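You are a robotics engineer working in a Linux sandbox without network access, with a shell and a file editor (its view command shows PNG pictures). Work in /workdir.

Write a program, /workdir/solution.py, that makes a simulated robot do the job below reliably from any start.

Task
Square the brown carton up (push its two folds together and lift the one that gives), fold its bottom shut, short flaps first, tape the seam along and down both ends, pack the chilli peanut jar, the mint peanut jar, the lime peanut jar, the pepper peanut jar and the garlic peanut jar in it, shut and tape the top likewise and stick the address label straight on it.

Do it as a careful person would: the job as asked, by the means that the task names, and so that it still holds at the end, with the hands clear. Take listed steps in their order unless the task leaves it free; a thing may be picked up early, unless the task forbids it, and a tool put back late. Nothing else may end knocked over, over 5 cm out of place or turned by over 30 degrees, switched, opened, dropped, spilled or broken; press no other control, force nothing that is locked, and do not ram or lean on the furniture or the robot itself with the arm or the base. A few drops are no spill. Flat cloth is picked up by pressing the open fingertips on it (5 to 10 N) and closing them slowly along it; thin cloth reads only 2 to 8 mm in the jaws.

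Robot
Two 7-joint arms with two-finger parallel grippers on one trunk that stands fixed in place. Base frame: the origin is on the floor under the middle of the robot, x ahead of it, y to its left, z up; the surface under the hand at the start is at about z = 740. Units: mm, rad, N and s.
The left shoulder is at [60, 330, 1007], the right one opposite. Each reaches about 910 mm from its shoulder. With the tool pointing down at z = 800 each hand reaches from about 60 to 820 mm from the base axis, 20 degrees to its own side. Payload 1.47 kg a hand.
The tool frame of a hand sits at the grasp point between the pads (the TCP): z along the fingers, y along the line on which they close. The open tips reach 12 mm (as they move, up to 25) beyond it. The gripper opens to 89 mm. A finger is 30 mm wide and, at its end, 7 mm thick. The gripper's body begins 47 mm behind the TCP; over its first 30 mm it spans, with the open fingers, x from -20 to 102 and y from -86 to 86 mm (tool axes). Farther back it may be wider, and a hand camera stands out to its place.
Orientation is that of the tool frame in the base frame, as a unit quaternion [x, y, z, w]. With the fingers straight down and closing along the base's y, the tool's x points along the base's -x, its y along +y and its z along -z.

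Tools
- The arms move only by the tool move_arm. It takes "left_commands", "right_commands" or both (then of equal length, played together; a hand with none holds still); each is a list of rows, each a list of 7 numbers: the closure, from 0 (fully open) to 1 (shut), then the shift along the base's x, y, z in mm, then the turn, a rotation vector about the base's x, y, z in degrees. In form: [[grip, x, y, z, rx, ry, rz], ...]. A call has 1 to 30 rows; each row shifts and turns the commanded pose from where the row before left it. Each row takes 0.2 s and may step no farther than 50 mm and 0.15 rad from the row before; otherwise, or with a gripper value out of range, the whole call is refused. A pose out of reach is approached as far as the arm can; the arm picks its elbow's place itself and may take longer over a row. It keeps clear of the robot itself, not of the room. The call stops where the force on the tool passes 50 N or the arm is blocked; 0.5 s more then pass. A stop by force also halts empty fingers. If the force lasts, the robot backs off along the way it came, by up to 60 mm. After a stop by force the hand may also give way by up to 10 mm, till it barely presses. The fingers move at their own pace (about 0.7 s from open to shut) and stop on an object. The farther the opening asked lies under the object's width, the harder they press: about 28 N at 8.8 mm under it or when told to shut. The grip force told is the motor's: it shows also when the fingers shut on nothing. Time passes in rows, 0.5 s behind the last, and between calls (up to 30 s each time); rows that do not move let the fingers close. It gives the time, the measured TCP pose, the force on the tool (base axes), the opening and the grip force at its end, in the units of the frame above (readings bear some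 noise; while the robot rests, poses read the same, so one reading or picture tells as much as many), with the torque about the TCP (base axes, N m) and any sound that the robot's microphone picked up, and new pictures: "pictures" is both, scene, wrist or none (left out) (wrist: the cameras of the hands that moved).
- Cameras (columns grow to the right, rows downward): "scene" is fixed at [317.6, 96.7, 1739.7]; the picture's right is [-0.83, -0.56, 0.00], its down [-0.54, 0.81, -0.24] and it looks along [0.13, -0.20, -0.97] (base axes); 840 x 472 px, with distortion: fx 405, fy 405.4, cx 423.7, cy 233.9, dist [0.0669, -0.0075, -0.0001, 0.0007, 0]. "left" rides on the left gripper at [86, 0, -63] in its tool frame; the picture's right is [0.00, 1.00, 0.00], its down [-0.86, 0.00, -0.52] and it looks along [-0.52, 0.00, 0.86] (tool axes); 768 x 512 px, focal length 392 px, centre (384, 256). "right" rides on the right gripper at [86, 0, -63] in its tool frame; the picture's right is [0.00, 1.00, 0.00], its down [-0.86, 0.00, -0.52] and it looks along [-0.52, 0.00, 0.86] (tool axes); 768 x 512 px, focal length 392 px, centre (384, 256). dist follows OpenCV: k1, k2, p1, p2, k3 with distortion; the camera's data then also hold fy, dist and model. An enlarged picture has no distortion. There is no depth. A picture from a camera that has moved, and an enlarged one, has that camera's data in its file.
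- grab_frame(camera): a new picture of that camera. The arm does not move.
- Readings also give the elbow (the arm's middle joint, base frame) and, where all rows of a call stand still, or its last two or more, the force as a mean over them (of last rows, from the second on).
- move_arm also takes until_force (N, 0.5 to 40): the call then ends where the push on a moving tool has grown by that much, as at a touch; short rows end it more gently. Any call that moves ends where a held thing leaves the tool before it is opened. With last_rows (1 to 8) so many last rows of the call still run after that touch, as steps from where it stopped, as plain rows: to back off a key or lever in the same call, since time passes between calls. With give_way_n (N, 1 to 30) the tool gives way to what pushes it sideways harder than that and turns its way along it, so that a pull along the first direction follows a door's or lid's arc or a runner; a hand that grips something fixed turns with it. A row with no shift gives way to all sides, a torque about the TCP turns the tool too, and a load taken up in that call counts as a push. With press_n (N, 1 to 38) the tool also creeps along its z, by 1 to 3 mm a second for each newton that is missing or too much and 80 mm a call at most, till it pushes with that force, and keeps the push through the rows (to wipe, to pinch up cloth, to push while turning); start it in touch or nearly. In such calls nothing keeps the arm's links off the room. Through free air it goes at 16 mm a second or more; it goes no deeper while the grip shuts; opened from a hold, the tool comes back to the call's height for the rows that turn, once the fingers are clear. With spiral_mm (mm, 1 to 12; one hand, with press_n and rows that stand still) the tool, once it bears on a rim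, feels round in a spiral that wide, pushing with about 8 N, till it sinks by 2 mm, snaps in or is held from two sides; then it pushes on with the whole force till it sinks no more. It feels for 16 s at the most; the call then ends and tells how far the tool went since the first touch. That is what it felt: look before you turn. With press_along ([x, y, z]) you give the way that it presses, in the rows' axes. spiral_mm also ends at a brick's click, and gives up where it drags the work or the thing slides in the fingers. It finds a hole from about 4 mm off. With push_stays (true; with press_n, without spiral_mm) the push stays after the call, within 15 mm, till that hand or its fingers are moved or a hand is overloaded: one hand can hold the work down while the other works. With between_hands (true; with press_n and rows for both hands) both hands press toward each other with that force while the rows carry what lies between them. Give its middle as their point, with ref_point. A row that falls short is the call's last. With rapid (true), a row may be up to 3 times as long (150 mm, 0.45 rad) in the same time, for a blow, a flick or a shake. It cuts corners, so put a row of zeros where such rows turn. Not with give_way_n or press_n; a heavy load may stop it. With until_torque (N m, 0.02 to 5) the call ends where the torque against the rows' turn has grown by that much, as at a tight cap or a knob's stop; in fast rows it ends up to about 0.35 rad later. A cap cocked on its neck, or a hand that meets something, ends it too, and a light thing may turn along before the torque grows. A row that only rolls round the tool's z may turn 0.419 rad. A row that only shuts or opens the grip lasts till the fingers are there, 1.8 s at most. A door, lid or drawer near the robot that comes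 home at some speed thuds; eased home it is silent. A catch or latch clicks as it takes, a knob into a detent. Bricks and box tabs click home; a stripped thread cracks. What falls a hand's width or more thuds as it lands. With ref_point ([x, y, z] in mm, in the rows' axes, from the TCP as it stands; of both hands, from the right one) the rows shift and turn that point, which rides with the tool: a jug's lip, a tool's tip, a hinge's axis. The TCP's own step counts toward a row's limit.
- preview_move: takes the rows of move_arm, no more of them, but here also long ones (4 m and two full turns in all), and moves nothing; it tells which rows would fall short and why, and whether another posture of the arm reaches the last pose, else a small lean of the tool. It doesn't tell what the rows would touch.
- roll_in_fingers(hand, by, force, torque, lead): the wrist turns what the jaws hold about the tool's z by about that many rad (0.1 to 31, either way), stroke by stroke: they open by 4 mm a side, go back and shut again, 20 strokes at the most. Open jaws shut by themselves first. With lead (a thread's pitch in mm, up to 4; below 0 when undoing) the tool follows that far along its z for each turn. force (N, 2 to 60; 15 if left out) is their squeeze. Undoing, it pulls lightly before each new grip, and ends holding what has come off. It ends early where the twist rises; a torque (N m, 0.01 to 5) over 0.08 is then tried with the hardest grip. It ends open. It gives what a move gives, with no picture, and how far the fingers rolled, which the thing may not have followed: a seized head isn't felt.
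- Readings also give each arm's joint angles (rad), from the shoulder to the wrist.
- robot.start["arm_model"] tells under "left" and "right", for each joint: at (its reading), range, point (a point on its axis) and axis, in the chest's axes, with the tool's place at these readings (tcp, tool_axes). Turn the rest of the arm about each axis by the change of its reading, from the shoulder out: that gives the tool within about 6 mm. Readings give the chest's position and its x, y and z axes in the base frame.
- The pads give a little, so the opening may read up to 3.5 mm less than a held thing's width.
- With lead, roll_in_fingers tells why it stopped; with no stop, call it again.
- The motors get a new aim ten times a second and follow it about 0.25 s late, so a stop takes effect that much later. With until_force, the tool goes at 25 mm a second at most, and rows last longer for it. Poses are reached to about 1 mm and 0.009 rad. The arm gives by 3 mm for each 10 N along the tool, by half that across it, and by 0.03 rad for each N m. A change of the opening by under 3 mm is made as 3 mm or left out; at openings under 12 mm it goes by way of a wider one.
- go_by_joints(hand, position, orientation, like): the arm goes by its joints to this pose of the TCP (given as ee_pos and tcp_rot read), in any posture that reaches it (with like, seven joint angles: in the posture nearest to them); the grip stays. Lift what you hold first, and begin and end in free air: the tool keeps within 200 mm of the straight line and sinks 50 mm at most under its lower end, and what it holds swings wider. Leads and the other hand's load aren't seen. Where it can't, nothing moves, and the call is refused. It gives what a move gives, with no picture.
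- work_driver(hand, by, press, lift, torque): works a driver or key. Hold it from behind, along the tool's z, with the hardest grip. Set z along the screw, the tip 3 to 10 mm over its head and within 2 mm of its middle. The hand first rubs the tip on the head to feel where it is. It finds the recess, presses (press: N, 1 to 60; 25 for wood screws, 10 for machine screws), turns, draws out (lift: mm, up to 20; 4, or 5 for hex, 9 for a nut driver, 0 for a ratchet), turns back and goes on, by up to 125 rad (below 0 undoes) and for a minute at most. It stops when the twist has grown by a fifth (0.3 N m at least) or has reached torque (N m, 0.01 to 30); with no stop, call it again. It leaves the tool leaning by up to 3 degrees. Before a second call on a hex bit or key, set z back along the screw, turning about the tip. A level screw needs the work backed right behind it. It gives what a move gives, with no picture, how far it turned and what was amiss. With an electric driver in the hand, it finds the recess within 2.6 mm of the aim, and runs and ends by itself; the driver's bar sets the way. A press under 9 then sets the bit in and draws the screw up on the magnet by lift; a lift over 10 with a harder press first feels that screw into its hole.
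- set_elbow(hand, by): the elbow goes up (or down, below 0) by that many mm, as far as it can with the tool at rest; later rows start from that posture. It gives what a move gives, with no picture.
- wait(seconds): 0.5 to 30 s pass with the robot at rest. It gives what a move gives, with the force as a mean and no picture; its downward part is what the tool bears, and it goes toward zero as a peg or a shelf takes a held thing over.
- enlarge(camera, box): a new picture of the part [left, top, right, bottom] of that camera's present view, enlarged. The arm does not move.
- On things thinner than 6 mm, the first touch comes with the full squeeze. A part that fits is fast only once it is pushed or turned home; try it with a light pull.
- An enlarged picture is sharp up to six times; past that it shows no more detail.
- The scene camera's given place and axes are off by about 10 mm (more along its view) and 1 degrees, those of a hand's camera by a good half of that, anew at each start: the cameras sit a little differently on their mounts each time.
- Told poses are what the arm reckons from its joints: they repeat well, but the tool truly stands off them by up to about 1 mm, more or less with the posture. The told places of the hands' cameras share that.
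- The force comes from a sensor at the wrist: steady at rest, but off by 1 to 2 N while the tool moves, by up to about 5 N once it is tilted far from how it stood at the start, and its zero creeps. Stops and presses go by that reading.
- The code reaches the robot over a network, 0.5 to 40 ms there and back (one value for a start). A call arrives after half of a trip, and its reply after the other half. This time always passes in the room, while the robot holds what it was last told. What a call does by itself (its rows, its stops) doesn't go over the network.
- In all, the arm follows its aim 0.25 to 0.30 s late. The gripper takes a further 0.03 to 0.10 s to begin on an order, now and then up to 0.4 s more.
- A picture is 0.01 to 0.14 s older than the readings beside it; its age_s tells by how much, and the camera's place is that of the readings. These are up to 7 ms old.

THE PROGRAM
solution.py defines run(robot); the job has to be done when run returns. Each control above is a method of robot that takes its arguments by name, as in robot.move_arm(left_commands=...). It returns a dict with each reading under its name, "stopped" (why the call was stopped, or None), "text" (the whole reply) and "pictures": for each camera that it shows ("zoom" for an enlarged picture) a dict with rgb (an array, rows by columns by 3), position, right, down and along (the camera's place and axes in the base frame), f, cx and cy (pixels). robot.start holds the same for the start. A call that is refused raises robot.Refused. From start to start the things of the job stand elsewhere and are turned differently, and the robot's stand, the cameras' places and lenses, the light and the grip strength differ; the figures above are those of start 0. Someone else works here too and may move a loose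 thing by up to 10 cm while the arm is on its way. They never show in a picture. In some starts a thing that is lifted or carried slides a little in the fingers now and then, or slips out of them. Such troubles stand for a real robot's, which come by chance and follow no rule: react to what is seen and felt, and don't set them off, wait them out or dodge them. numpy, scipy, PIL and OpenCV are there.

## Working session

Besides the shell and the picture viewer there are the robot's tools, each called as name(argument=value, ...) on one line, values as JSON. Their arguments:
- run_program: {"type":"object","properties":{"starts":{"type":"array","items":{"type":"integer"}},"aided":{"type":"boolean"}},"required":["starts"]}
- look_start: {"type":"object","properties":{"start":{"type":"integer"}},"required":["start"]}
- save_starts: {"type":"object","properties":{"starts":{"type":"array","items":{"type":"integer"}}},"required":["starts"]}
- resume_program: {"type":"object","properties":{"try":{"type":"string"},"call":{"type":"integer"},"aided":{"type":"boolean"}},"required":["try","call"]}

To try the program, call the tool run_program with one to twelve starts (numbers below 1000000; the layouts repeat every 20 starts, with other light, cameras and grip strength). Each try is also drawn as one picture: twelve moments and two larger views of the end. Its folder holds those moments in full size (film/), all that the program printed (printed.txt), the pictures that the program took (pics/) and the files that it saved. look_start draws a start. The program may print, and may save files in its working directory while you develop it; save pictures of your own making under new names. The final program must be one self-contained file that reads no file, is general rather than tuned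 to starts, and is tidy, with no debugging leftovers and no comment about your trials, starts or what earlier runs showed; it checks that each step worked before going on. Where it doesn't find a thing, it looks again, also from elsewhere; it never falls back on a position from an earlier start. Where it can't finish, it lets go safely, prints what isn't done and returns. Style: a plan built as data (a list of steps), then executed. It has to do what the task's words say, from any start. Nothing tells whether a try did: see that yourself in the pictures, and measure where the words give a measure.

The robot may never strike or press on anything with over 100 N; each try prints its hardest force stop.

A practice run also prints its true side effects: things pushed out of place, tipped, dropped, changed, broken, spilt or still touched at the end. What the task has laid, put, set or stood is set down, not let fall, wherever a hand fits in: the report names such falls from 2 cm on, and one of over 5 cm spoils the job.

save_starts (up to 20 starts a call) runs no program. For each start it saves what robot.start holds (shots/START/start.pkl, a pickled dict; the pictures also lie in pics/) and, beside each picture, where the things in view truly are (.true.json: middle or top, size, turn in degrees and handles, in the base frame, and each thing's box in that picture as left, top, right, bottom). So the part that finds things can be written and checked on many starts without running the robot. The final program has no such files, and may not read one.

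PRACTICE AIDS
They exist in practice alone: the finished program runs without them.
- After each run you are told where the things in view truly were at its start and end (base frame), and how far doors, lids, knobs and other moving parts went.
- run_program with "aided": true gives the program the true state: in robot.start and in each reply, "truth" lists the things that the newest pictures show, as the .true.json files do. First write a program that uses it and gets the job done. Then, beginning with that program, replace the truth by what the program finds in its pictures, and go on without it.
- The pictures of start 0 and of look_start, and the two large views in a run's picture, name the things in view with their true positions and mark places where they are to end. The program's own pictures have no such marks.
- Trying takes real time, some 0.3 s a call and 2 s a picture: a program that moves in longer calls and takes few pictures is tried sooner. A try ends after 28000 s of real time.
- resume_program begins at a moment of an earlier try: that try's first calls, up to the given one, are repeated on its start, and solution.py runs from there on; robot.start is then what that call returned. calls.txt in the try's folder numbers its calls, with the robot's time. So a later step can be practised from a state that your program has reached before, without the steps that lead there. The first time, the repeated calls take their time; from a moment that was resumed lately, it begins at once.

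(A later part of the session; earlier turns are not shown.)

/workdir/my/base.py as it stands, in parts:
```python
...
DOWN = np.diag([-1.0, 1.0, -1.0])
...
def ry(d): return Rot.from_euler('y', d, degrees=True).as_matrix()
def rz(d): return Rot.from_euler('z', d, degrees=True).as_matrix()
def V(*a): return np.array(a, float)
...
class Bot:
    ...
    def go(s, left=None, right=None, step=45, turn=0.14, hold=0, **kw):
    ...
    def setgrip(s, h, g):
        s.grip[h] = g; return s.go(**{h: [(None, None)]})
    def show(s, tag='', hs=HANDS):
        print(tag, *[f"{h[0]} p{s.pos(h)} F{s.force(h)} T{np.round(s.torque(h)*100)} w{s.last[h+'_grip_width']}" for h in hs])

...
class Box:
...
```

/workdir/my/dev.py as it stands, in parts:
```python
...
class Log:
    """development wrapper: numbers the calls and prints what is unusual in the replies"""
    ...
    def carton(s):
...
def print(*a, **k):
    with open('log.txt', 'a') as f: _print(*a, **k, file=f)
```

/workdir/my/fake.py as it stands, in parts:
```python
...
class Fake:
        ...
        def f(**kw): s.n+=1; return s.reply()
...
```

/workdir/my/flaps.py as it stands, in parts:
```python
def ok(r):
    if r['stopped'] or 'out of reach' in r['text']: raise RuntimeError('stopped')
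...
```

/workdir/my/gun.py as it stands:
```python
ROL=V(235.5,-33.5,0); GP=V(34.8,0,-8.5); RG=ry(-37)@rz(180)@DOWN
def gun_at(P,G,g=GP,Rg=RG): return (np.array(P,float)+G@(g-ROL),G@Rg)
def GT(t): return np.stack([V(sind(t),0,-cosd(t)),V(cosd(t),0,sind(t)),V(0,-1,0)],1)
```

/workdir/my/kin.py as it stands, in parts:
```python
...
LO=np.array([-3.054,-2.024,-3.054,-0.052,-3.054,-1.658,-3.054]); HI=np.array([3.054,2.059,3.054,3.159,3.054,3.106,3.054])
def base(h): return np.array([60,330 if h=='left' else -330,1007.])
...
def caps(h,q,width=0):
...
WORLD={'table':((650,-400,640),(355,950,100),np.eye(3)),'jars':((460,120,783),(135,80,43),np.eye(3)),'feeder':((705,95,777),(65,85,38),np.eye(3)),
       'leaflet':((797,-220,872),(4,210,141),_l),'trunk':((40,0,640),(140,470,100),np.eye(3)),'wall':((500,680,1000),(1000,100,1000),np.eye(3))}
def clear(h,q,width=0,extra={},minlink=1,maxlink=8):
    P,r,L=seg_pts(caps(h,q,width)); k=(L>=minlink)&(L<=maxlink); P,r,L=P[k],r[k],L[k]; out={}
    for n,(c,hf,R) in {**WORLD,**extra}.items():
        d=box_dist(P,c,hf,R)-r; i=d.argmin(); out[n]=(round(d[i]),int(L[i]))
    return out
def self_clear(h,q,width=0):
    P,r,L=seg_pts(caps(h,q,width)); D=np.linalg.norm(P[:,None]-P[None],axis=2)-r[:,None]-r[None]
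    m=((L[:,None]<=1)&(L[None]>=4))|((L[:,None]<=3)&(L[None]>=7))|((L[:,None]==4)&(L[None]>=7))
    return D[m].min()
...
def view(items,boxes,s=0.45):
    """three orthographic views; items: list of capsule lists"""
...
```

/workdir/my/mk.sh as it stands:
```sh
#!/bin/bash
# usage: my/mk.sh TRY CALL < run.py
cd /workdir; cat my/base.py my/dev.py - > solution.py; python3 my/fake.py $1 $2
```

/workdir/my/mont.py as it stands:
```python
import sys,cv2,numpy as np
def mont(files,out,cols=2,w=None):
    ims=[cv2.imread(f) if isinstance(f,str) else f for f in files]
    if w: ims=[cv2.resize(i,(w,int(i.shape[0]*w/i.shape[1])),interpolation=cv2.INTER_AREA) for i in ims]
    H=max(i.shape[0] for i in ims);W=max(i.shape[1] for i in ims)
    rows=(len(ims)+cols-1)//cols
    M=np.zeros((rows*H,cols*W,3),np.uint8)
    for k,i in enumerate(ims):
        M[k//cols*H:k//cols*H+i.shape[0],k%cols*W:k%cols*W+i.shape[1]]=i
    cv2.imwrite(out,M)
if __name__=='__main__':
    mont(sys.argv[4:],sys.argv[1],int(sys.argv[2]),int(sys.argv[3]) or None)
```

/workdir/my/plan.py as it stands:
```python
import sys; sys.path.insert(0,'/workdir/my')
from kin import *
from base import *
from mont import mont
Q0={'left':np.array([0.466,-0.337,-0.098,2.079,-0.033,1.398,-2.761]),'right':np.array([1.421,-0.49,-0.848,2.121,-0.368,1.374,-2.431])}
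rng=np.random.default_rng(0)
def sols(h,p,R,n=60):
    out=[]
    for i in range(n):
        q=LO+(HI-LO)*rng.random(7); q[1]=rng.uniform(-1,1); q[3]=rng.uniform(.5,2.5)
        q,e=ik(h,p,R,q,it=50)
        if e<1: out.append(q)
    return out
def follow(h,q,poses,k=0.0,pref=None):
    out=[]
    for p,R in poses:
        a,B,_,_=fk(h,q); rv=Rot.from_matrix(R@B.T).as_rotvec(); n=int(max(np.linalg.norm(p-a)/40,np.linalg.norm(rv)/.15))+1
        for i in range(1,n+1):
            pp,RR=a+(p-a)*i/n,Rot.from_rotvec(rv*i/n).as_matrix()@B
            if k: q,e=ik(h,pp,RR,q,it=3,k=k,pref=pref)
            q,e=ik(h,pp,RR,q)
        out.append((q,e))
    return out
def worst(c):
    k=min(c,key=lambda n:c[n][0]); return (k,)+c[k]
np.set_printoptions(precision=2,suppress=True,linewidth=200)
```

View /workdir/my/a.png

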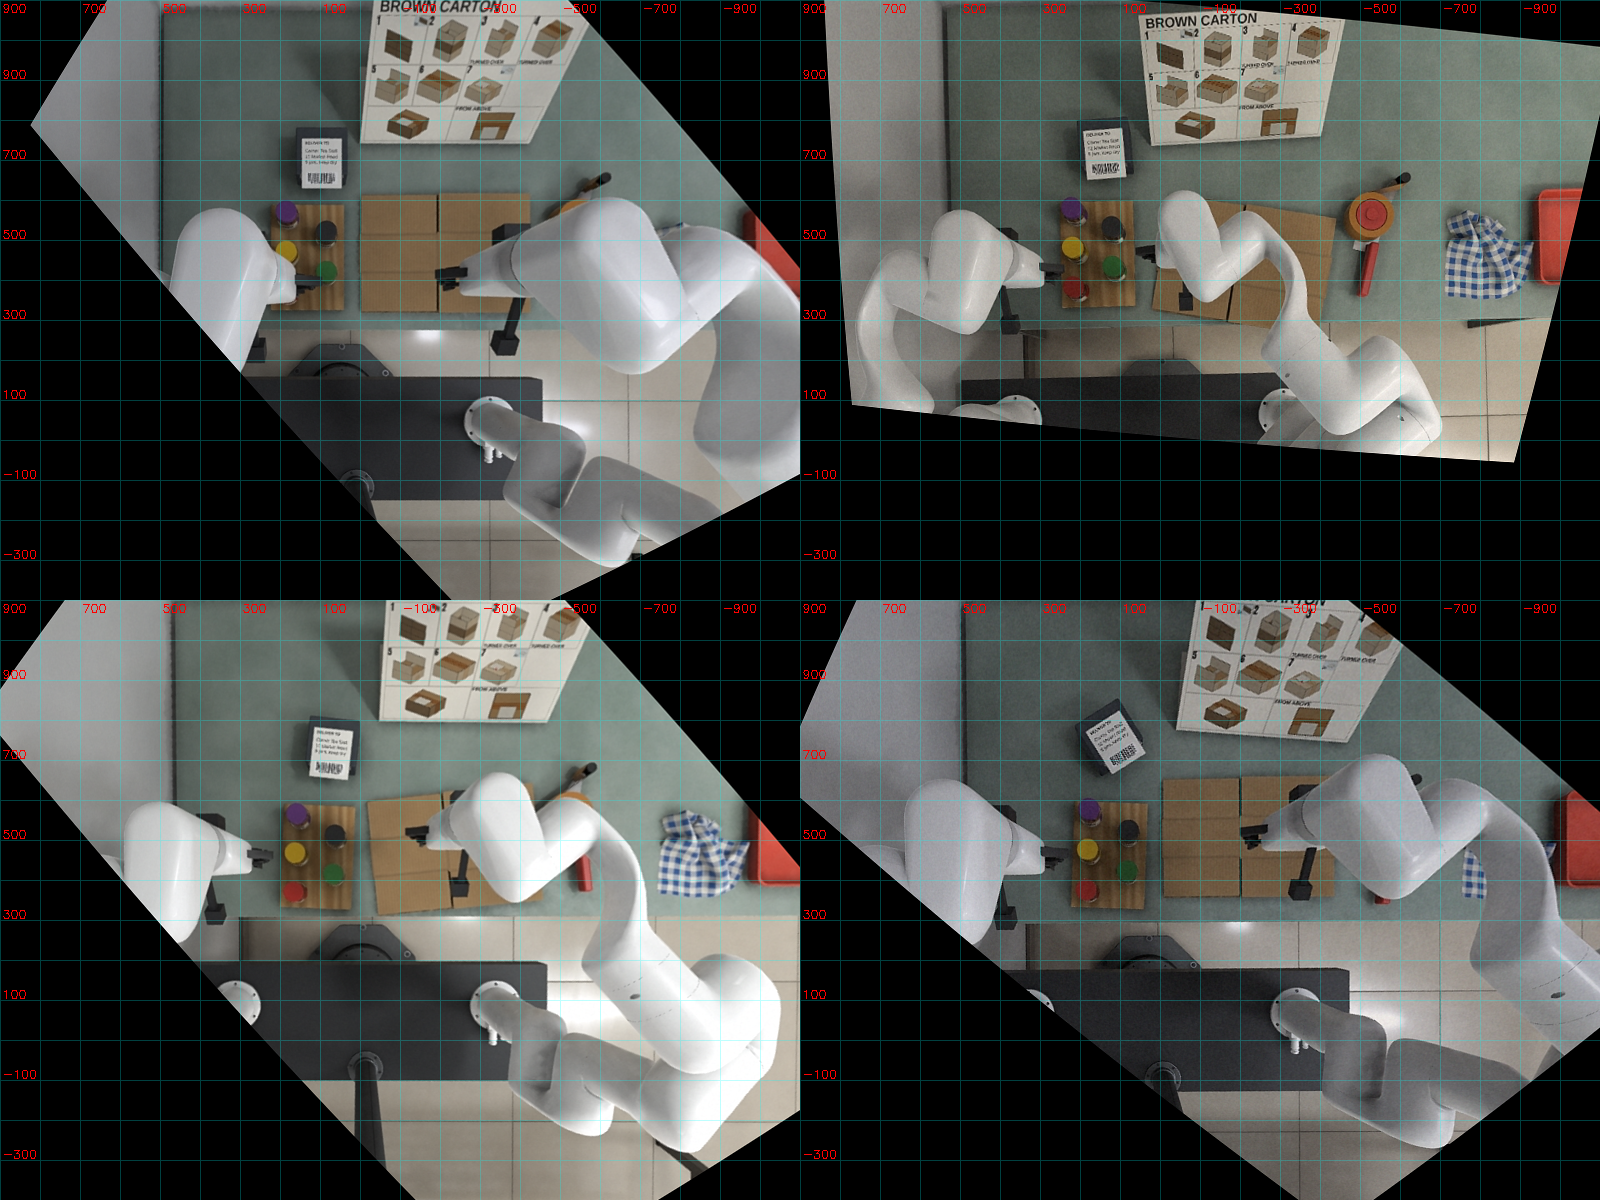

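```bash
cd /workdir; sed -i "s/'wall':((500,680,1000)/'wall':((500,590,1000)/" my/kin.py; for r in 031 032 033 034 035; do echo == $r; head -3 runs/${r}_start15/calls.txt; sed -n '/^def run/,$p' runs/${r}_start15/solution.py; cut -c1-200 runs/${r}_start15/log.txt | head -40; done; cat my/t2.py
```

```text
== 031
1 6.6 s move_arm
2 9.6 s move_arm
3 11.6 s move_arm
def run(robot):
    robot=Log(robot)
    b = Bot(robot)
    b.grip={'left':0.505,'right':0.4}
    def look(c='scene'): robot.grab_frame(camera=c); robot.carton()
    H=V(411,-552,769); P0=H+ROL; I=np.eye(3)
    ok(b.go(right=[(V(480,-480,1000),rz(-200)@DOWN),gun_at(P0+V(0,0,80),I),gun_at(P0,I)],hold=1)); b.show('at gun'); look()
    b.setgrip('right',1); b.show('gripped')
    ok(b.go(right=[gun_at(P0+V(0,0,60),I)],step=15,hold=2)); b.show('lifted'); look()
    K=Box((455.5,-95,933.5),14)
    def G(x,z,t,y=0): return gun_at(K.c+K.R@V(x,y,z),K.R@GT(t))
    ok(b.go(right=[gun_at(P0+V(-30,30,170),I),G(60,50,30,-260),G(150,50,0,-60),G(165,40,-25),G(150,-60,-25)],hold=2)); b.show('at far'); look(); look('right')
at gun l p[ 398.1 -106.6  963.1] F[0.8 0.5 9.3] T[7. 2. 3.] w44.4 r p[ 462.7 -553.8  767.5] F[-1.1  0.4  4.7] T[7. 0. 3.] w54.0
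   carton [436.0, 0.0, 886.0] yaw -166.0 tilt 90 inside [459.0, -94.0, 931.0] yaw -166.0  Bb=88 Fb=90 Lb=90 Rb=90 Bt=3 Bw=92 Rw=88 | gun [505.0, -535.0, 769.0] yaw 0.0 tilt 0 h [[411.0, -552.0, 769.0]
gripped l p[ 398.1 -106.5  963.1] F[1.  0.5 9.2] T[9. 2. 3.] w44.4 r p[ 464.  -554.9  770.7] F[-2.1  0.4 10.9] T[-10. -18.   9.] w21.9
lifted l p[ 398.1 -106.7  963.1] F[1.4 0.2 8.7] T[10.  2.  2.] w44.4 r p[ 463.1 -551.8  825.8] F[-0.1  0.5 -4.1] T[-15.  24.   1.] w21.9
   carton [436.0, 0.0, 886.0] yaw -166.0 tilt 90 inside [459.0, -94.0, 931.0] yaw -166.0  Bb=88 Fb=90 Lb=90 Rb=90 Bt=3 Bw=92 Rw=88 | gun [507.0, -535.0, 821.0] yaw 0.0 tilt 5 h [[414.0, -552.0, 829.0]
   [6 move_arm] stopped in row 5 (right hand): the held thing left the tool; the commanded pose is now the measured one
== 032
1 6.6 s move_arm
2 9.6 s move_arm
3 11.6 s move_arm
def run(robot):
    robot=Log(robot)
    b = Bot(robot)
    b.grip={'left':0.505,'right':1}
    def look(c='scene'): robot.grab_frame(camera=c); robot.carton()
    H=V(411,-552,769); P0=H+ROL; I=np.eye(3)
    K=Box((455.5,-95,933.5),14)
    def G(x,z,t,y=0): return gun_at(K.c+K.R@V(x,y,z),K.R@GT(t))
    try:
        for z in (80,100,130,170):
            ok(b.go(right=[gun_at(P0+V(0,0,z),I)],step=10,hold=1)); b.show(z,['right']); look()
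        ok(b.go(right=[G(60,50,30,-300)],step=20,turn=0.08,hold=1)); b.show('up',['right']); look()
        ok(b.go(right=[G(150,50,0,-60),G(165,40,-15),G(150,-60,-20)],step=25,turn=0.08,hold=2)); b.show('at far'); look(); look('right')
    except RuntimeError: b.show('STOP'); look()
80 r p[ 463.5 -552.3  846.6] F[-0.3  0.4 -3. ] T[-21.   5.  -1.] w21.9
   carton [436.0, 0.0, 886.0] yaw -166.0 tilt 90 inside [459.0, -94.0, 931.0] yaw -166.0  Bb=88 Fb=90 Lb=90 Rb=90 Rt=0 Bw=92 Rw=88 | gun [512.0, -535.0, 827.0] yaw 0.0 tilt 25 h [[427.0, -552.0, 866.0
100 r p[ 463.1 -552.3  865.7] F[-0.3  0.2 -3.4] T[-20.  17.  -2.] w21.9
   carton [436.0, 0.0, 886.0] yaw -166.0 tilt 90 inside [459.0, -94.0, 931.0] yaw -166.0  Bb=88 Fb=90 Lb=90 Rb=90 Rt=0 Bw=92 Rw=88 | gun [512.0, -535.0, 841.0] yaw 0.0 tilt 31 h [[432.0, -553.0, 890.0
130 r p[ 462.8 -552.2  896.1] F[ 0.2  0.2 -3.6] T[-17.  11.  -1.] w21.9
   carton [436.0, 0.0, 886.0] yaw -166.0 tilt 90 inside [459.0, -94.0, 931.0] yaw -166.0  Bb=88 Fb=90 Lb=90 Rb=90 Rt=0 Bw=92 Rw=88 | gun [511.0, -535.0, 862.0] yaw 0.0 tilt 43 h [[443.0, -552.0, 926.0
170 r p[ 463.2 -552.3  936.2] F[ 0.2  0.3 -4.4] T[-14.  30.  -1.] w21.9
   carton [436.0, 0.0, 886.0] yaw -166.0 tilt 90 inside [459.0, -94.0, 931.0] yaw -166.0  Bb=88 Fb=90 Lb=90 Rb=90 Rt=0 Bw=92 Rw=88 | gun [511.0, -535.0, 901.0] yaw 0.0 tilt 44 h [[444.0, -552.0, 966.0
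up r p[ 525.  -385.2 1158. ] F[ 1.4  0.6 -2.2] T[-51.   5.  22.] w21.9
   carton [436.0, 0.0, 886.0] yaw -166.0 tilt 90 inside [459.0, -94.0, 931.0] yaw -166.0  Bb=88 Fb=90 Lb=90 Rb=90 Rt=0 Bw=92 Rw=88 | gun [554.0, -343.0, 1124.0] yaw 77.0 tilt 127 h [[523.0, -417.0, 11
at far l p[ 398.1 -106.7  963.1] F[1.  0.6 9.1] T[7. 4. 3.] w44.4 r p[ 692.   -33.6 1032.6] F[ 1.2  0.9 -2.1] T[-47. -13.  20.] w21.9
   carton [436.0, 0.0, 886.0] yaw -166.0 tilt 90 inside [459.0, -94.0, 931.0] yaw -166.0  Bb=88 Fb=90 Lb=90 Rb=90 Rt=0 Bw=92 Rw=88 | gun [683.0, -1.0, 981.0] yaw 124.0 tilt 130 h [[706.0, -61.0, 1051.
   carton [436.0, 0.0, 886.0] yaw -166.0 tilt 90 inside [459.0, -94.0, 931.0] yaw -166.0  Bb=88 Fb=90 Lb=90 Rb=90 Rt=0 Bw=92 Rw=88 | gun [683.0, -1.0, 981.0] yaw 124.0 tilt 130 h [[706.0, -61.0, 1051.
== 033
1 6.6 s move_arm
2 9.6 s move_arm
3 11.6 s move_arm
def run(robot):
    robot=Log(robot)
    b = Bot(robot)
    b.grip={'left':0.505,'right':1}
    def look(c='scene'): robot.grab_frame(camera=c); robot.carton()
    K=Box((455.5,-95,933.5),14)
    def G(x,z,t,y=0): return gun_at(K.c+K.R@V(x,y,z),K.R@GT(t))
    try:
        ok(b.go(right=[G(160,-40,-5,20),G(145,-60,-8)],step=15,turn=0.08,hold=2)); b.show('at far'); look(); f0=b.force('right')
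        b.go(right=[G(120,-60,-8)],step=3,until_force=1.5); b.show('touch')
        p=K.R.T@(b.cmd['right'][0]-G(0,-60,-8)[0]); x=p[0]-3; print(p)
        ok(b.go(right=[G(x,-60,-8)],step=3,hold=2)); b.show('pressed'); print(b.force('right')-f0)
        for z in (-40,-20,-5):
            ok(b.go(right=[G(x,z,-8)],step=6,hold=1)); b.show(z); print(b.force('right')-f0)
        look()
        ok(b.go(right=[G(x-10+10*cosd(a),3+10*sind(a),-8+a/9) for a in (0,30,60,90)],step=4,hold=1)); b.show('corner'); print(b.force('right')-f0)
        for x in (100,80,60,40):
            ok(b.go(right=[G(x,13,2)],step=8,hold=1)); b.show(x); print(b.force('right')-f0)
        look(); look('right')
    except RuntimeError: b.show('STOP'); look()
at far l p[ 398.1 -106.7  963.1] F[0.7 0.6 9.3] T[10.  2.  2.] w44.4 r p[ 653.6  -37.3 1068.8] F[ 0.6  0.7 -3. ] T[-16.   5.  10.] w21.9
   carton [436.0, 0.0, 886.0] yaw -166.0 tilt 90 inside [459.0, -94.0, 931.0] yaw -166.0  Bb=88 Fb=90 Lb=90 Rb=90 Rt=0 Bw=92 Rw=88 | gun [664.0, -43.0, 1008.0] yaw -166.0 tilt 90 h [[661.0, -44.0, 110
   [3 move_arm] stopped in row 7 (right hand): the force on the tool changed by as much as was asked; the commanded pose now lies on the row's line, as far along as the tool got
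touch l p[ 398.2 -107.8  966.7] F[-0.6  1.2  4.6] T[2. 2. 2.] w44.1 r p[ 639.9  -40.6 1068.4] F[ 1.1  0.7 -2.8] T[-16.   1.  13.] w21.9
[131.   -0.3   0.8]
pressed l p[ 398.2 -107.8  966.8] F[-0.4  1.1  4.7] T[-1.  5.  3.] w44.1 r p[ 638.   -41.1 1067.9] F[ 3.2  1.  -3.2] T[ -7. -41.  10.] w21.9
[ 2.6  0.3 -0.2]
-40 l p[ 398.1 -107.8  966.8] F[-0.6  0.9  4.7] T[1. 4. 4.] w44.1 r p[ 638.1  -41.6 1087.9] F[ 3.   1.1 -2.7] T[ -7. -33.  11.] w21.9
[2.4 0.4 0.3]
-20 l p[ 398.1 -107.9  966.9] F[-0.7  0.7  4.5] T[4. 1. 3.] w44.1 r p[ 637.7  -40.9 1107.6] F[ 3.   1.1 -3. ] T[-11. -34.  11.] w21.9
[2.4 0.4 0. ]
-5 l p[ 398.1 -107.9  966.9] F[-0.5  0.8  4.7] T[1. 4. 4.] w44.1 r p[ 638.   -41.6 1122.7] F[ 2.8  0.8 -3.4] T[ -3. -34.   9.] w21.9
[ 2.2  0.1 -0.4]
   carton [436.0, -1.0, 886.0] yaw -166.0 tilt 90 inside [459.0, -95.0, 931.0] yaw -166.0  Bb=86 Fb=87 Lb=90 Rb=90 Rt=0 Bw=92 Rw=88 | gun [649.0, -47.0, 1062.0] yaw -170.0 tilt 90 h [[645.0, -49.0, 11
corner l p[ 397.6 -108.5  966.7] F[-1.3 -0.1  4.8] T[0. 3. 4.] w43.5 r p[ 594.9  -52.5 1148.7] F[ 4.1  1.  -2.1] T[ -5. -48.  13.] w21.9
[3.5 0.3 0.9]
   [10 move_arm] heard: rip
100 l p[ 396.5 -109.1  966.3] F[-2.2 -0.8  4.1] T[-3.  4.  3.] w44.1 r p[ 577.7  -56.3 1150.8] F[ 5.7  2.1 -0.2] T[  8. -87.  13.] w22.5
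[5.1 1.4 2.8]
80 l p[ 396.8 -108.7  965.8] F[-2.  -0.5  3.8] T[-3.  4.  2.] w43.5 r p[ 558.6  -61.1 1150.5] F[ 5.7  2.  -0.8] T[  8. -78.  14.] w22.5
[5.1 1.3 2.2]
60 l p[ 396.9 -108.3  965.6] F[-2.  -0.7  3.5] T[-1.  1.  2.] w43.5 r p[ 538.8  -66.4 1150.9] F[ 5.3  1.7 -0.6] T[  2. -75.  18.] w22.5
[4.7 1.  2.4]
40 l p[ 397.5 -107.8  964.9] F[-1.8 -0.7  3.2] T[1. 3. 2.] w43.5 r p[ 518.8  -71.1 1150.7] F[5.1 1.3 0.1] T[ -3. -66.  14.] w22.5
[4.5 0.6 3.1]
   carton [365.0, -21.0, 886.0] yaw -168.0 tilt 90 inside [386.0, -115.0, 931.0] yaw -168.0  Bb=88 Fb=89 Lb=90 Rb=90 Bw=90 Lw=90 Rw=90 | gun [542.0, -74.0, 1093.0] yaw 10.0 tilt 90 h [[519.0, -80.0, 1
   carton [365.0, -21.0, 886.0] yaw -168.0 tilt 90 inside [386.0, -115.0, 931.0] yaw -168.0  Bb=88 Fb=89 Lb=90 Rb=90 Bw=90 Lw=90 Rw=90 | gun [542.0, -74.0, 1093.0] yaw 10.0 tilt 90 h [[519.0, -80.0, 1
== 034
1 6.6 s move_arm
2 9.6 s move_arm
3 11.6 s move_arm
def run(robot):
    robot=Log(robot)
    b = Bot(robot)
    b.grip={'left':0.505,'right':1}
    def look(c='scene'): robot.grab_frame(camera=c); robot.carton()
    K=Box((455.5,-95,933.5),14)
    def G(x,z,t,y=0): return gun_at(K.c+K.R@V(x,y,z),K.R@GT(t))
    def sh(tag): print(tag,'F',K.R.T@(b.force('right')-f0),'T',np.round(100*K.R.T@(b.torque('right')-t0)),'w',b.last['right_grip_width'],'left',b.force('left'))
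    try:
        ok(b.go(right=[G(140,-65,0)],left=[(b.cmd['left'][0]+V(0,0,-6),None)],step=5,hold=2)); f0=b.force('right'); t0=b.torque('right'); sh('at')
        for x in (128,126,124.5):
            ok(b.go(right=[G(x,-65,0)],step=3,hold=2)); sh(x)
        for z in (-55,-45,-30,-15,-2):
            ok(b.go(right=[G(x,z,0)],step=4,hold=0)); sh(z)
        look(); robot.enlarge(camera='scene',box=[280,100,480,260])
        for a in (22,45,67,90):
            ok(b.go(right=[G(117+np.interp(a,[0,45,90],[8,5,0])*1.0-0*a,3+np.interp(a,[0,45,90],[0,7,9]),-a/6)],step=4,turn=0.03)); sh(a)
        for x in (105,90,70,50,30):
            ok(b.go(right=[G(x,11,-20)],step=6)); sh(x)
        look(); robot.enlarge(camera='scene',box=[280,100,480,260]); look('left')
    except RuntimeError: b.show('STOP'); look()
at F [0. 0. 0.] T [0. 0. 0.] w 21.9 left [ 0.9  2.1 15.2]
128 F [ 2.1 -0.4  0.3] T [  1. -51.  -2.] w 21.9 left [ 0.7  2.  14.8]
126 F [ 2.5 -0.4  0.1] T [  1. -56.  -1.] w 21.9 left [ 0.9  1.9 14.9]
124.5 F [ 3.2 -0.5 -0.3] T [  2. -72.  -2.] w 21.9 left [ 0.7  2.3 14.8]
-55 F [ 3.3 -0.5 -0.5] T [  3. -76.  -2.] w 21.9 left [ 0.6  2.  14.8]
-45 F [ 2.9 -0.6  0.1] T [ -1. -64.   0.] w 21.9 left [ 0.8  1.7 14.7]
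-30 F [ 3.  -0.4  0.1] T [ -1. -67.   0.] w 21.9 left [ 0.6  1.8 14.6]
-15 F [ 3.3 -0.6 -0.1] T [ -5. -70.   1.] w 21.9 left [ 0.3  1.9 15. ]
-2 F [ 2.9 -0.6  0.1] T [ -3. -61.   0.] w 21.9 left [ 0.7  1.7 14.9]
   carton [437.0, -5.0, 886.0] yaw -166.0 tilt 90 inside [460.0, -100.0, 931.0] yaw -166.0  Bb=90 Fb=90 Lb=90 Rb=90 Rt=0 Bw=92 Rw=88 | gun [629.0, -55.0, 1070.0] yaw -24.0 tilt 89 h [[609.0, -58.0, 11
22 F [ 3.5 -0.5  0.8] T [ -3. -77.  -1.] w 21.9 left [ 0.8  1.3 14.5]
   [13 move_arm] heard: rip
45 F [ 2.9 -0.6  3. ] T [-10. -53.   2.] w 21.9 left [ 0.3  1.8 15.3]
67 F [ 4.4 -0.4  5.9] T [  3. -63.  -3.] w 21.9 left [ 1.2  0.6 13.8]
   [15 move_arm] right hand out of reach, approached as far as the arm can: row 1 (row 1: the arm is stretched; short by 4.0 mm and 0.017 rad)
STOP l p[ 399.1 -108.   960.5] F[ 0.9  0.9 14.4] T[11.  4.  2.] w45.6 r p[ 639.8  -41.2 1138.5] F[5.4 1.5 2.9] T[ -4. -47.  12.] w21.9
   carton [438.0, -6.0, 886.0] yaw -166.0 tilt 90 inside [460.0, -100.0, 931.0] yaw -166.0  Bb=90 Fb=90 Lb=90 Rb=90 Rt=0 Bw=92 Rw=88 | gun [650.0, -51.0, 1074.0] yaw -157.0 tilt 89 h [[647.0, -49.0, 1
== 035
1 6.6 s move_arm
2 9.6 s move_arm
3 11.6 s move_arm
def run(robot):
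    robot=Log(robot)
    b = Bot(robot)
    b.grip={'left':0.505,'right':1}
    def look(c='scene'): robot.grab_frame(camera=c); robot.carton()
    K=Box((457,-100,933.5),14)
    def G(x,z,t,y=0): return gun_at(K.c+K.R@V(x,y,z),K.R@GT(t))
    def sh(tag): print(tag,'F',K.R.T@(b.force('right')-f0),'T',np.round(100*K.R.T@(b.torque('right')-t0)),'w',b.last['right_grip_width'],'left',b.force('left'))
    try:
        t=-4
        ok(b.go(right=[G(140,-75,t)],step=10,turn=0.06,hold=2)); f0=b.force('right'); t0=b.torque('right'); sh('at')
        z=-75
        for x in (128,125,122,119,116):
            ok(b.go(right=[G(x,z,t)],step=3,hold=1)); sh(x)
            z+=10; ok(b.go(right=[G(x,z,t)],step=3,hold=0)); sh(z)
            if b.last['right_grip_width']>23.5: break
        ok(b.go(right=[G(x,z+15,t)],step=3,hold=0)); sh(z)
        look(); robot.enlarge(camera='scene',box=[280,100,480,260])
    except RuntimeError: b.show('STOP'); look()
at F [0. 0. 0.] T [0. 0. 0.] w 21.9 left [ 0.7  1.4 14. ]
128 F [2.  0.  0.3] T [ -3. -28.   1.] w 21.9 left [ 0.7  1.4 14. ]
-65 F [ 1.4 -0.   0.1] T [ -0. -30.  -4.] w 21.9 left [ 0.9  1.2 14. ]
125 F [ 2.6 -0.2  0. ] T [  4. -49.  -2.] w 21.9 left [ 0.7  1.3 14.1]
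-55 F [ 2.6 -0.1  0. ] T [ -4. -55.  -5.] w 21.9 left [ 0.6  1.7 14.2]
122 F [ 4.   0.  -0.2] T [  0. -77.  -4.] w 21.9 left [ 0.4  1.6 14.2]
   [7 move_arm] heard: rip
-45 F [ 4.1 -0.4  0. ] T [ -8. -77.  -2.] w 21.9 left [ 0.2  1.6 14.4]
119 F [ 5.7 -0.2  0.5] T [   1. -102.   -3.] w 21.9 left [-0.1  1.6 14.5]
-35 F [ 5.1 -0.7 -0.1] T [ -9. -99.  -2.] w 21.9 left [-0.5  1.6 14.4]
116 F [ 6.3 -0.2  0.2] T [  -1. -119.   -4.] w 22.5 left [-0.9  1.4 14.6]
   [11 move_arm] heard: rip
-25 F [ 5.9 -0.3 -0.6] T [  -3. -115.   -2.] w 22.5 left [-1.5  1.4 14.9]
   [12 move_arm] heard: rip
-25 F [ 5.6 -0.4 -0.5] T [  -5. -105.    1.] w 22.5 left [-1.5  1.4 14.9]
   carton [436.0, -6.0, 887.0] yaw -166.0 tilt 90 inside [459.0, -100.0, 932.0] yaw -166.0  Bb=90 Fb=90 Lb=90 Rb=90 Rt=0 Bw=92 Rw=88 | gun [634.0, -57.0, 1062.0] yaw -160.0 tilt 90 h [[619.0, -61.0, 1
import sys; sys.path.insert(0,'/workdir/my')
from plan import *
exec(open('/workdir/my/gun.py').read())
def test(c,yaw,Rg=RG,g=GP,v=False):
    K=Box(c,yaw); H=V(411,-552,769); P0=H+ROL; I=np.eye(3)
    G=lambda x,z,t,y=0: gun_at(K.c+K.R@V(x,y,z),K.R@GT(t),g,Rg)
    pre=[(V(450,-450,1000),rz(-a)@DOWN) for a in (90,180)]
    ps=[gun_at(P0+V(-30,30,100),I,g,Rg),G(30,40,20,-150),G(100,35,10,-30),G(145,20,2),G(140,-70,-3),G(125,5,-3),G(0,17,10),G(-125,17,30),G(-131,-5,52),G(-131,-70,52),G(-135,-70,33),G(-170,20,20)]
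    out=follow('right',Q0['right'],pre+ps,k=0.05)[len(pre):]
    if v:
        for (q,e),(p,R) in zip(out,ps): print('  ',np.round(p),q,round(e),'self',round(self_clear('right',q)),worst(clear('right',q,22,maxlink=7)))
    Q=np.array([q for q,e in out])
    return f"e{max(e for q,e in out):4.0f} j4 {Q[:,3].min():.2f}-{Q[:,3].max():.2f} lim {np.minimum(Q-LO,HI-Q).min():.2f} self {min(self_clear('right',q) for q in Q):3.0f}"
if __name__=='__main__':
  for cx,cy,yaw in ((470,-120,20),(450,-130,30),(480,-130,30),(450,-150,45),(480,-150,45),(440,-160,60),(470,-160,60),(440,-220,60),(430,-220,75),(430,-260,90)):
    print(cx,cy,yaw,test((cx,cy,933.5),yaw),'|',test((cx,cy,838),yaw))
```

```bash
cd /workdir; cat my/flaps.py my/gun.py - <<'EOF' | my/mk.sh 036_start15 83
def run(robot):
    robot=Log(robot)
    b = Bot(robot)
    b.grip={'left':0.505,'right':1}
    def look(c='scene'): robot.grab_frame(camera=c); robot.carton()
    H=V(411,-552,769); I=np.eye(3)
    R0=ry(-25)@rz(180)@DOWN; g0=V(45,0,2)
    K=Box((443,-138,933.5),37)
    def G(x,z,t,y=0): return gun_at(K.c+K.R@V(x,y,z),K.R@GT(t))
    try:
        ok(b.go(right=[(V(450,-420,1060),rz(-200)@DOWN,0.4),(H+g0+V(-20,0,70),R0),(H+g0+V(-4,0,10),R0)],left=[(b.cmd['left'][0]+V(0,0,-3),None)],hold=1)); b.show('above')
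        ok(b.go(right=[(H+g0,R0)],step=5,hold=1)); b.show('at gun'); look('right')
        b.setgrip('right',1); b.show('gripped'); look('right')
        for z in (15,30,50,70,100):
            ok(b.go(right=[(H+g0+V(0,0,z),R0)],step=6,hold=1)); b.show(z,['right']); look()
        look('right')
        P0=H+ROL
        ok(b.go(right=[gun_at(P0+V(-30,30,130),I),G(30,40,20,-190),G(100,35,10,-30),G(145,25,0),G(142,-65,-4)],step=22,turn=0.08,hold=2)); b.show('at far'); look(); look('right')
    except RuntimeError: b.show('STOP'); look()
EOF
```

```text
call 18: right stretched 0.45 row 7 [ 582.  -22. 1141.]; pair 34.0 links (5, 2) row 8; right UNREACHABLE -11.81 row 6 [ 580.  -24. 1159.] q[-0.1  1.   1.2  0.5 -0.   1.9  1.7]; right jump -0.93 row 6
dry ok 20 calls 23 s {'left': array([ 0.6,  0.5,  0.5,  1.5, -0.2,  1.2, -1.4]), 'right': array([-0. ,  1. ,  0.8,  0.7,  0.3,  1.9,  1.5])}
```

```bash
cd /workdir; cat >> my/fake.py <<'EOF'
    if len(sys.argv)>3:
        ims=[view([caps(h,f.trace[int(k)][h],f.w[h]) for h in H],list(WORLD.values())[:5]+g.get('BOXES',[]),0.33) for k in sys.argv[3:]]
        cv2.imwrite('/workdir/my/a.png',np.vstack(ims))
EOF
sed -i 's/fake.py $1 $2/fake.py "$@"/' my/mk.sh
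cat my/flaps.py my/gun.py - <<'EOF' | my/mk.sh 036_start15 83 -2 -1
BOXES=[((443,-138,838),(118,98,98),rz(37))]
def run(robot):
    robot=Log(robot)
    b = Bot(robot)
    b.grip={'left':0.505,'right':1}
    def look(c='scene'): robot.grab_frame(camera=c); robot.carton()
    H=V(411,-552,769); I=np.eye(3)
    R0=ry(-25)@rz(180)@DOWN; g0=V(45,0,2)
    K=Box((443,-138,933.5),37)
    def G(x,z,t,y=0): return gun_at(K.c+K.R@V(x,y,z),K.R@GT(t))
    try:
        ok(b.go(right=[(V(450,-420,1060),rz(-200)@DOWN,0.4),(H+g0+V(-20,0,70),R0),(H+g0+V(-4,0,10),R0)],left=[(b.cmd['left'][0]+V(0,0,-3),None)],hold=1)); b.show('above')
        ok(b.go(right=[(H+g0,R0)],step=5,hold=1)); b.show('at gun'); look('right')
        b.setgrip('right',1); b.show('gripped'); look('right')
        for z in (15,30,50,70,100):
            ok(b.go(right=[(H+g0+V(0,0,z),R0)],step=6,hold=1)); b.show(z,['right']); look()
        look('right')
        P0=H+ROL
        ok(b.go(right=[gun_at(P0+V(-30,30,130),I),G(60,-20,15,-190),G(150,-30,10,-135),G(155,-50,2,-60),G(142,-65,-4)],step=22,turn=0.08,hold=2)); b.show('at far'); look(); look('right')
        if 'DRY' in globals(): b.go(right=[G(122,0,0),G(115,15,10),G(30,15,10)])
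    except RuntimeError: b.show('STOP'); look()
EOF
```

```text
call 17: right stretched 0.36 row 28 [ 629. -168. 1108.]; right jump -0.82 row 28; right UNREACHABLE -10.44 row 29 [ 637. -150. 1107.] q[-0.3  1.1  1.1  0.5  0.   2.   1.4]
call 18: right UNREACHABLE -12.12 row 2 [ 624.  -90. 1091.] q[-0.2  1.1  1.1  0.5  0.   1.9  1.5]; right stretched 0.13 row 8 [ 589.  -17. 1066.]; pair -18.0 links (7, 2) row 6
call 21: right stretched -0.01 row 0 [ 576.  -27. 1100.]; right limit 0.04 j4 row 0; pair -24.0 links (7, 2) row 0; right UNREACHABLE -129.1 row 5 [ 460. -114. 1152.] q[ 0.   1.1 -0.4 -0.   1.6  2.4  1.6]; right jump -0.8 row 2
dry ok 21 calls 23 s {'left': array([ 0.6,  0.5,  0.5,  1.5, -0.2,  1.2, -1.4]), 'right': array([ 0. ,  1.1, -0.4, -0. ,  1.6,  2.4,  1.6])}
```

View /workdir/my/a.png

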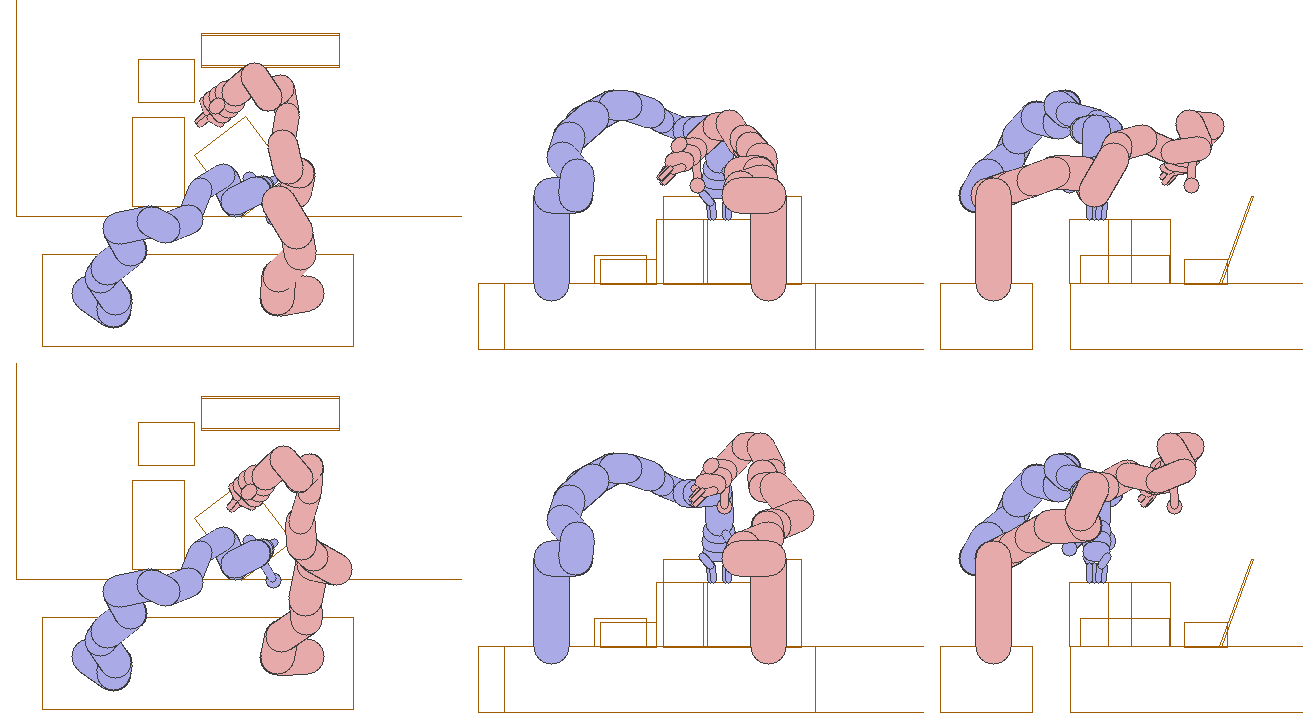

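```bash
cd /workdir; sed -i "s/'wall':((500,590,1000),(1000,100,1000),np.eye(3))/'wall':((500,590,1000),(1000,100,1000),np.eye(3)),'mast':((-90,0,1200),(30,35,500),np.eye(3))/" my/kin.py
cat > my/t3.py <<'EOF'
import sys; sys.path.insert(0,'/workdir/my')
from plan import *
exec(open('/workdir/my/gun.py').read())
def path(K):
    G=lambda x,z,t,y=0: gun_at(K.c+K.R@V(x,y,z),K.R@GT(t))
    return [G(30,40,20,-100),G(145,25,0),G(145,-70,-8),G(122,5,-6),G(30,17,10),G(-120,17,30),G(-125,-5,52),G(-125,-70,55),G(-135,-70,33),G(-165,20,25)]
H=V(411,-552,769); P0=H+ROL; I=np.eye(3)
q0=follow('right',Q0['right'],[(V(450,-450,1000),rz(-a)@DOWN) for a in (90,180)]+[gun_at(P0+V(-30,30,100),I)],k=0.05)[-1][0]
def test(c,yaw,v=False):
    K=Box(c,yaw); ps=path(K)
    wd=[np.linalg.norm(p-247*R[:,2]-base('right')) for p,R in ps]
    if max(wd)>705 or min(wd)<150: return f'wrist {min(wd):.0f}-{max(wd):.0f}'
    out=follow('right',q0,ps,k=0.05)
    if v:
        for (q,e),(p,R) in zip(out,ps): print('  ',np.round(p),q,round(e),'self',round(self_clear('right',q)),worst(clear('right',q,22,maxlink=7)))
    Q=np.array([q for q,e in out]); m=np.minimum(Q-LO,HI-Q)
    w=min((worst(clear('right',q,22,maxlink=7)) for q in Q),key=lambda t:t[1])
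    return f"wrist {min(wd):.0f}-{max(wd):.0f} e{max(e for q,e in out):4.0f} j4 {Q[:,3].min():.2f}-{Q[:,3].max():.2f} lim {m.min():.2f} j{m.min(0).argmin()+1} self {min(self_clear('right',q) for q in Q):3.0f} {w}"
if __name__=='__main__':
  for yaw in (-75,-60,-45,-30,-15,30,45):
    for cx in (430,490,550):
      for cy in (-140,-220):
        print(yaw,cx,cy,test((cx,cy,933.5),yaw),'|',test((cx,cy,838),yaw),flush=True)
EOF
time python3 my/t3.py
```

```text
-75 430 -140 wrist 325-541 e   0 j4 1.91-2.66 lim 0.00 j7 self  88 ('mast', -69, 3) | wrist 278-527 e  18 j4 1.97-2.85 lim 0.00 j7 self  50 ('mast', -71, 3)
-75 430 -220 wrist 328-467 e   0 j4 2.22-2.68 lim 0.04 j7 self  88 ('mast', -57, 3) | wrist 242-448 e   0 j4 2.26-2.98 lim 0.00 j7 self  41 ('mast', -50, 3)
-75 490 -140 wrist 373-554 e   0 j4 1.86-2.53 lim 0.01 j7 self  88 ('mast', -66, 3) | wrist 304-540 e   0 j4 1.88-2.77 lim 0.01 j7 self  54 ('mast', -67, 3)
-75 490 -220 wrist 347-482 e   0 j4 2.16-2.63 lim 0.08 j7 self  88 ('mast', -68, 3) | wrist 267-464 e   0 j4 2.20-2.90 lim 0.03 j7 self  48 ('mast', -67, 3)
-75 550 -140 wrist 402-573 e   0 j4 1.77-2.44 lim 0.01 j7 self  88 ('mast', -41, 3) | wrist 335-559 e   0 j4 1.80-2.65 lim 0.00 j7 self  67 ('mast', -45, 3)
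-75 550 -220 wrist 375-503 e   0 j4 2.08-2.54 lim 0.13 j7 self  89 ('mast', -48, 3) | wrist 302-486 e   0 j4 2.12-2.76 lim 0.03 j7 self  61 ('mast', -47, 3)
-60 430 -140 wrist 334-455 e   0 j4 2.26-2.67 lim 0.11 j7 self  89 ('mast', -48, 3) | wrist 249-435 e   0 j4 2.31-2.95 lim 0.00 j7 self  39 ('mast', -40, 3)
-60 430 -220 wrist 320-444 e   0 j4 2.28-2.71 lim 0.20 j7 self  50 ('mast', 11, 3) | wrist 230-386 e   0 j4 2.45-3.02 lim 0.01 j7 self  -0 ('mast', 25, 3)
-60 490 -140 wrist 355-470 e   0 j4 2.18-2.60 lim 0.18 j7 self  89 ('mast', -52, 3) | wrist 276-441 e   0 j4 2.29-2.85 lim 0.07 j7 self  53 ('mast', -49, 3)
-60 490 -220 wrist 341-486 e   0 j4 2.11-2.65 lim 0.29 j7 self  56 ('mast', -10, 3) | wrist 260-434 e   0 j4 2.25-2.91 lim 0.16 j7 self  18 ('mast', -5, 3)
-60 550 -140 wrist 384-517 e   0 j4 1.99-2.50 lim 0.25 j7 self  89 ('mast', -62, 3) | wrist 313-467 e   0 j4 2.11-2.70 lim 0.18 j7 self  77 ('mast', -69, 3)
-60 550 -220 wrist 366-532 e   0 j4 1.93-2.54 lim 0.40 j7 self  72 ('mast', -32, 3) | wrist 299-486 e   0 j4 2.05-2.76 lim 0.36 j7 self  67 ('mast', -42, 3)
-45 430 -140 wrist 316-476 e   0 j4 2.15-2.72 lim 0.30 j7 self  41 ('mast', 28, 5) | wrist 246-423 e   0 j4 2.30-2.95 lim 0.12 j7 self  -8 ('mast', 35, 5)
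-45 430 -220 wrist 252-494 e   0 j4 2.08-2.95 lim 0.21 j4 self  -6 ('mast', 47, 5) | wrist 202-449 e   0 j4 2.22-3.06 lim 0.08 j7 self -47 ('mast', 47, 5)
-45 490 -140 wrist 327-524 e   0 j4 1.96-2.65 lim 0.45 j7 self  46 ('mast', 20, 3) | wrist 282-480 e   0 j4 2.09-2.82 lim 0.34 j4 self  25 ('mast', 18, 3)
-45 490 -220 wrist 265-540 e   0 j4 1.89-2.87 lim 0.29 j4 self -12 ('mast', 86, 3) | wrist 218-503 e   0 j4 2.01-2.97 lim 0.19 j4 self -28 ('mast', 74, 3)
-45 550 -140 wrist 347-573 e   0 j4 1.74-2.56 lim 0.60 j4 self  57 ('mast', -3, 3) | wrist 313-537 e   0 j4 1.85-2.66 lim 0.50 j4 self  40 ('mast', -31, 3)
-45 550 -220 wrist 279-588 e   0 j4 1.66-2.78 lim 0.38 j4 self   1 ('mast', 50, 3) | wrist 248-558 e   0 j4 1.78-2.88 lim 0.15 j6 self  41 ('jars', 89, 7)
-30 430 -140 wrist 243-529 e   0 j4 1.93-2.96 lim 0.20 j4 self -28 ('mast', 52, 5) | wrist 190-491 e   0 j4 2.06-3.06 lim 0.10 j4 self -58 ('mast', 52, 5)
-30 430 -220 wrist 177-544 e  15 j4 1.86-3.15 lim 0.01 j4 self -49 ('mast', 111, 5) | wrist 121-511
-30 490 -140 wrist 238-579 e   0 j4 1.71-2.92 lim 0.24 j4 self -36 ('mast', 86, 5) | wrist 205-549 e   0 j4 1.83-3.06 lim 0.10 j4 self  17 ('mast', 67, 5)
-30 490 -220 wrist 166-593 e  11 j4 1.63-3.14 lim 0.02 j4 self -71 ('mast', 138, 5) | wrist 143-567
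-30 550 -140 wrist 244-630 e   0 j4 1.43-2.84 lim 0.32 j4 self   3 ('mast', 105, 3) | wrist 230-607 e   0 j4 1.55-2.70 lim 0.21 j5 self  41 ('mast', 16, 3)
-30 550 -220 wrist 175-646 e   0 j4 1.34-3.11 lim 0.05 j4 self  -6 ('leaflet', 115, 7) | wrist 154-624 e   0 j4 1.47-2.93 lim 0.10 j5 self -17 ('leaflet', 75, 7)
-15 430 -140 wrist 149-579 | wrist 116-552
-15 430 -220 wrist 106-590 | wrist 65-565
-15 490 -140 wrist 138-634 | wrist 110-611
-15 490 -220 wrist 89-645 | wrist 31-623
-15 550 -140 wrist 151-691 e   0 j4 1.00-3.01 lim 0.15 j4 self -47 ('leaflet', 90, 7) | wrist 126-670
-15 550 -220 wrist 109-702 | wrist 70-681
30 430 -140 wrist 227-704 e   0 j4 0.72-2.92 lim 0.24 j4 self  38 ('leaflet', 156, 7) | wrist 211-683 e   0 j4 1.02-3.03 lim 0.13 j4 self  28 ('leaflet', 120, 5)
30 430 -220 wrist 291-692 e   0 j4 0.83-2.68 lim 0.48 j4 self  60 ('leaflet', 156, 7) | wrist 279-671 e   0 j4 1.09-2.77 lim 0.39 j4 self  66 ('leaflet', 120, 5)
30 490 -140 wrist 265-760 | wrist 251-741
30 490 -220 wrist 322-750 | wrist 311-730
30 550 -140 wrist 310-818 | wrist 298-800
30 550 -220 wrist 360-808 | wrist 350-790
45 430 -140 wrist 327-726 | wrist 316-706
45 430 -220 wrist 386-706 | wrist 376-685 e   0 j4 0.90-2.41 lim 0.75 j4 self  84 ('leaflet', 117, 5)
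45 490 -140 wrist 371-781 | wrist 362-763
45 490 -220 wrist 424-763 | wrist 415-744
45 550 -140 wrist 419-837 | wrist 411-820
45 550 -220 wrist 466-820 | wrist 459-802
real	0m6.572s
user	0m6.164s
sys	0m0.292s
```

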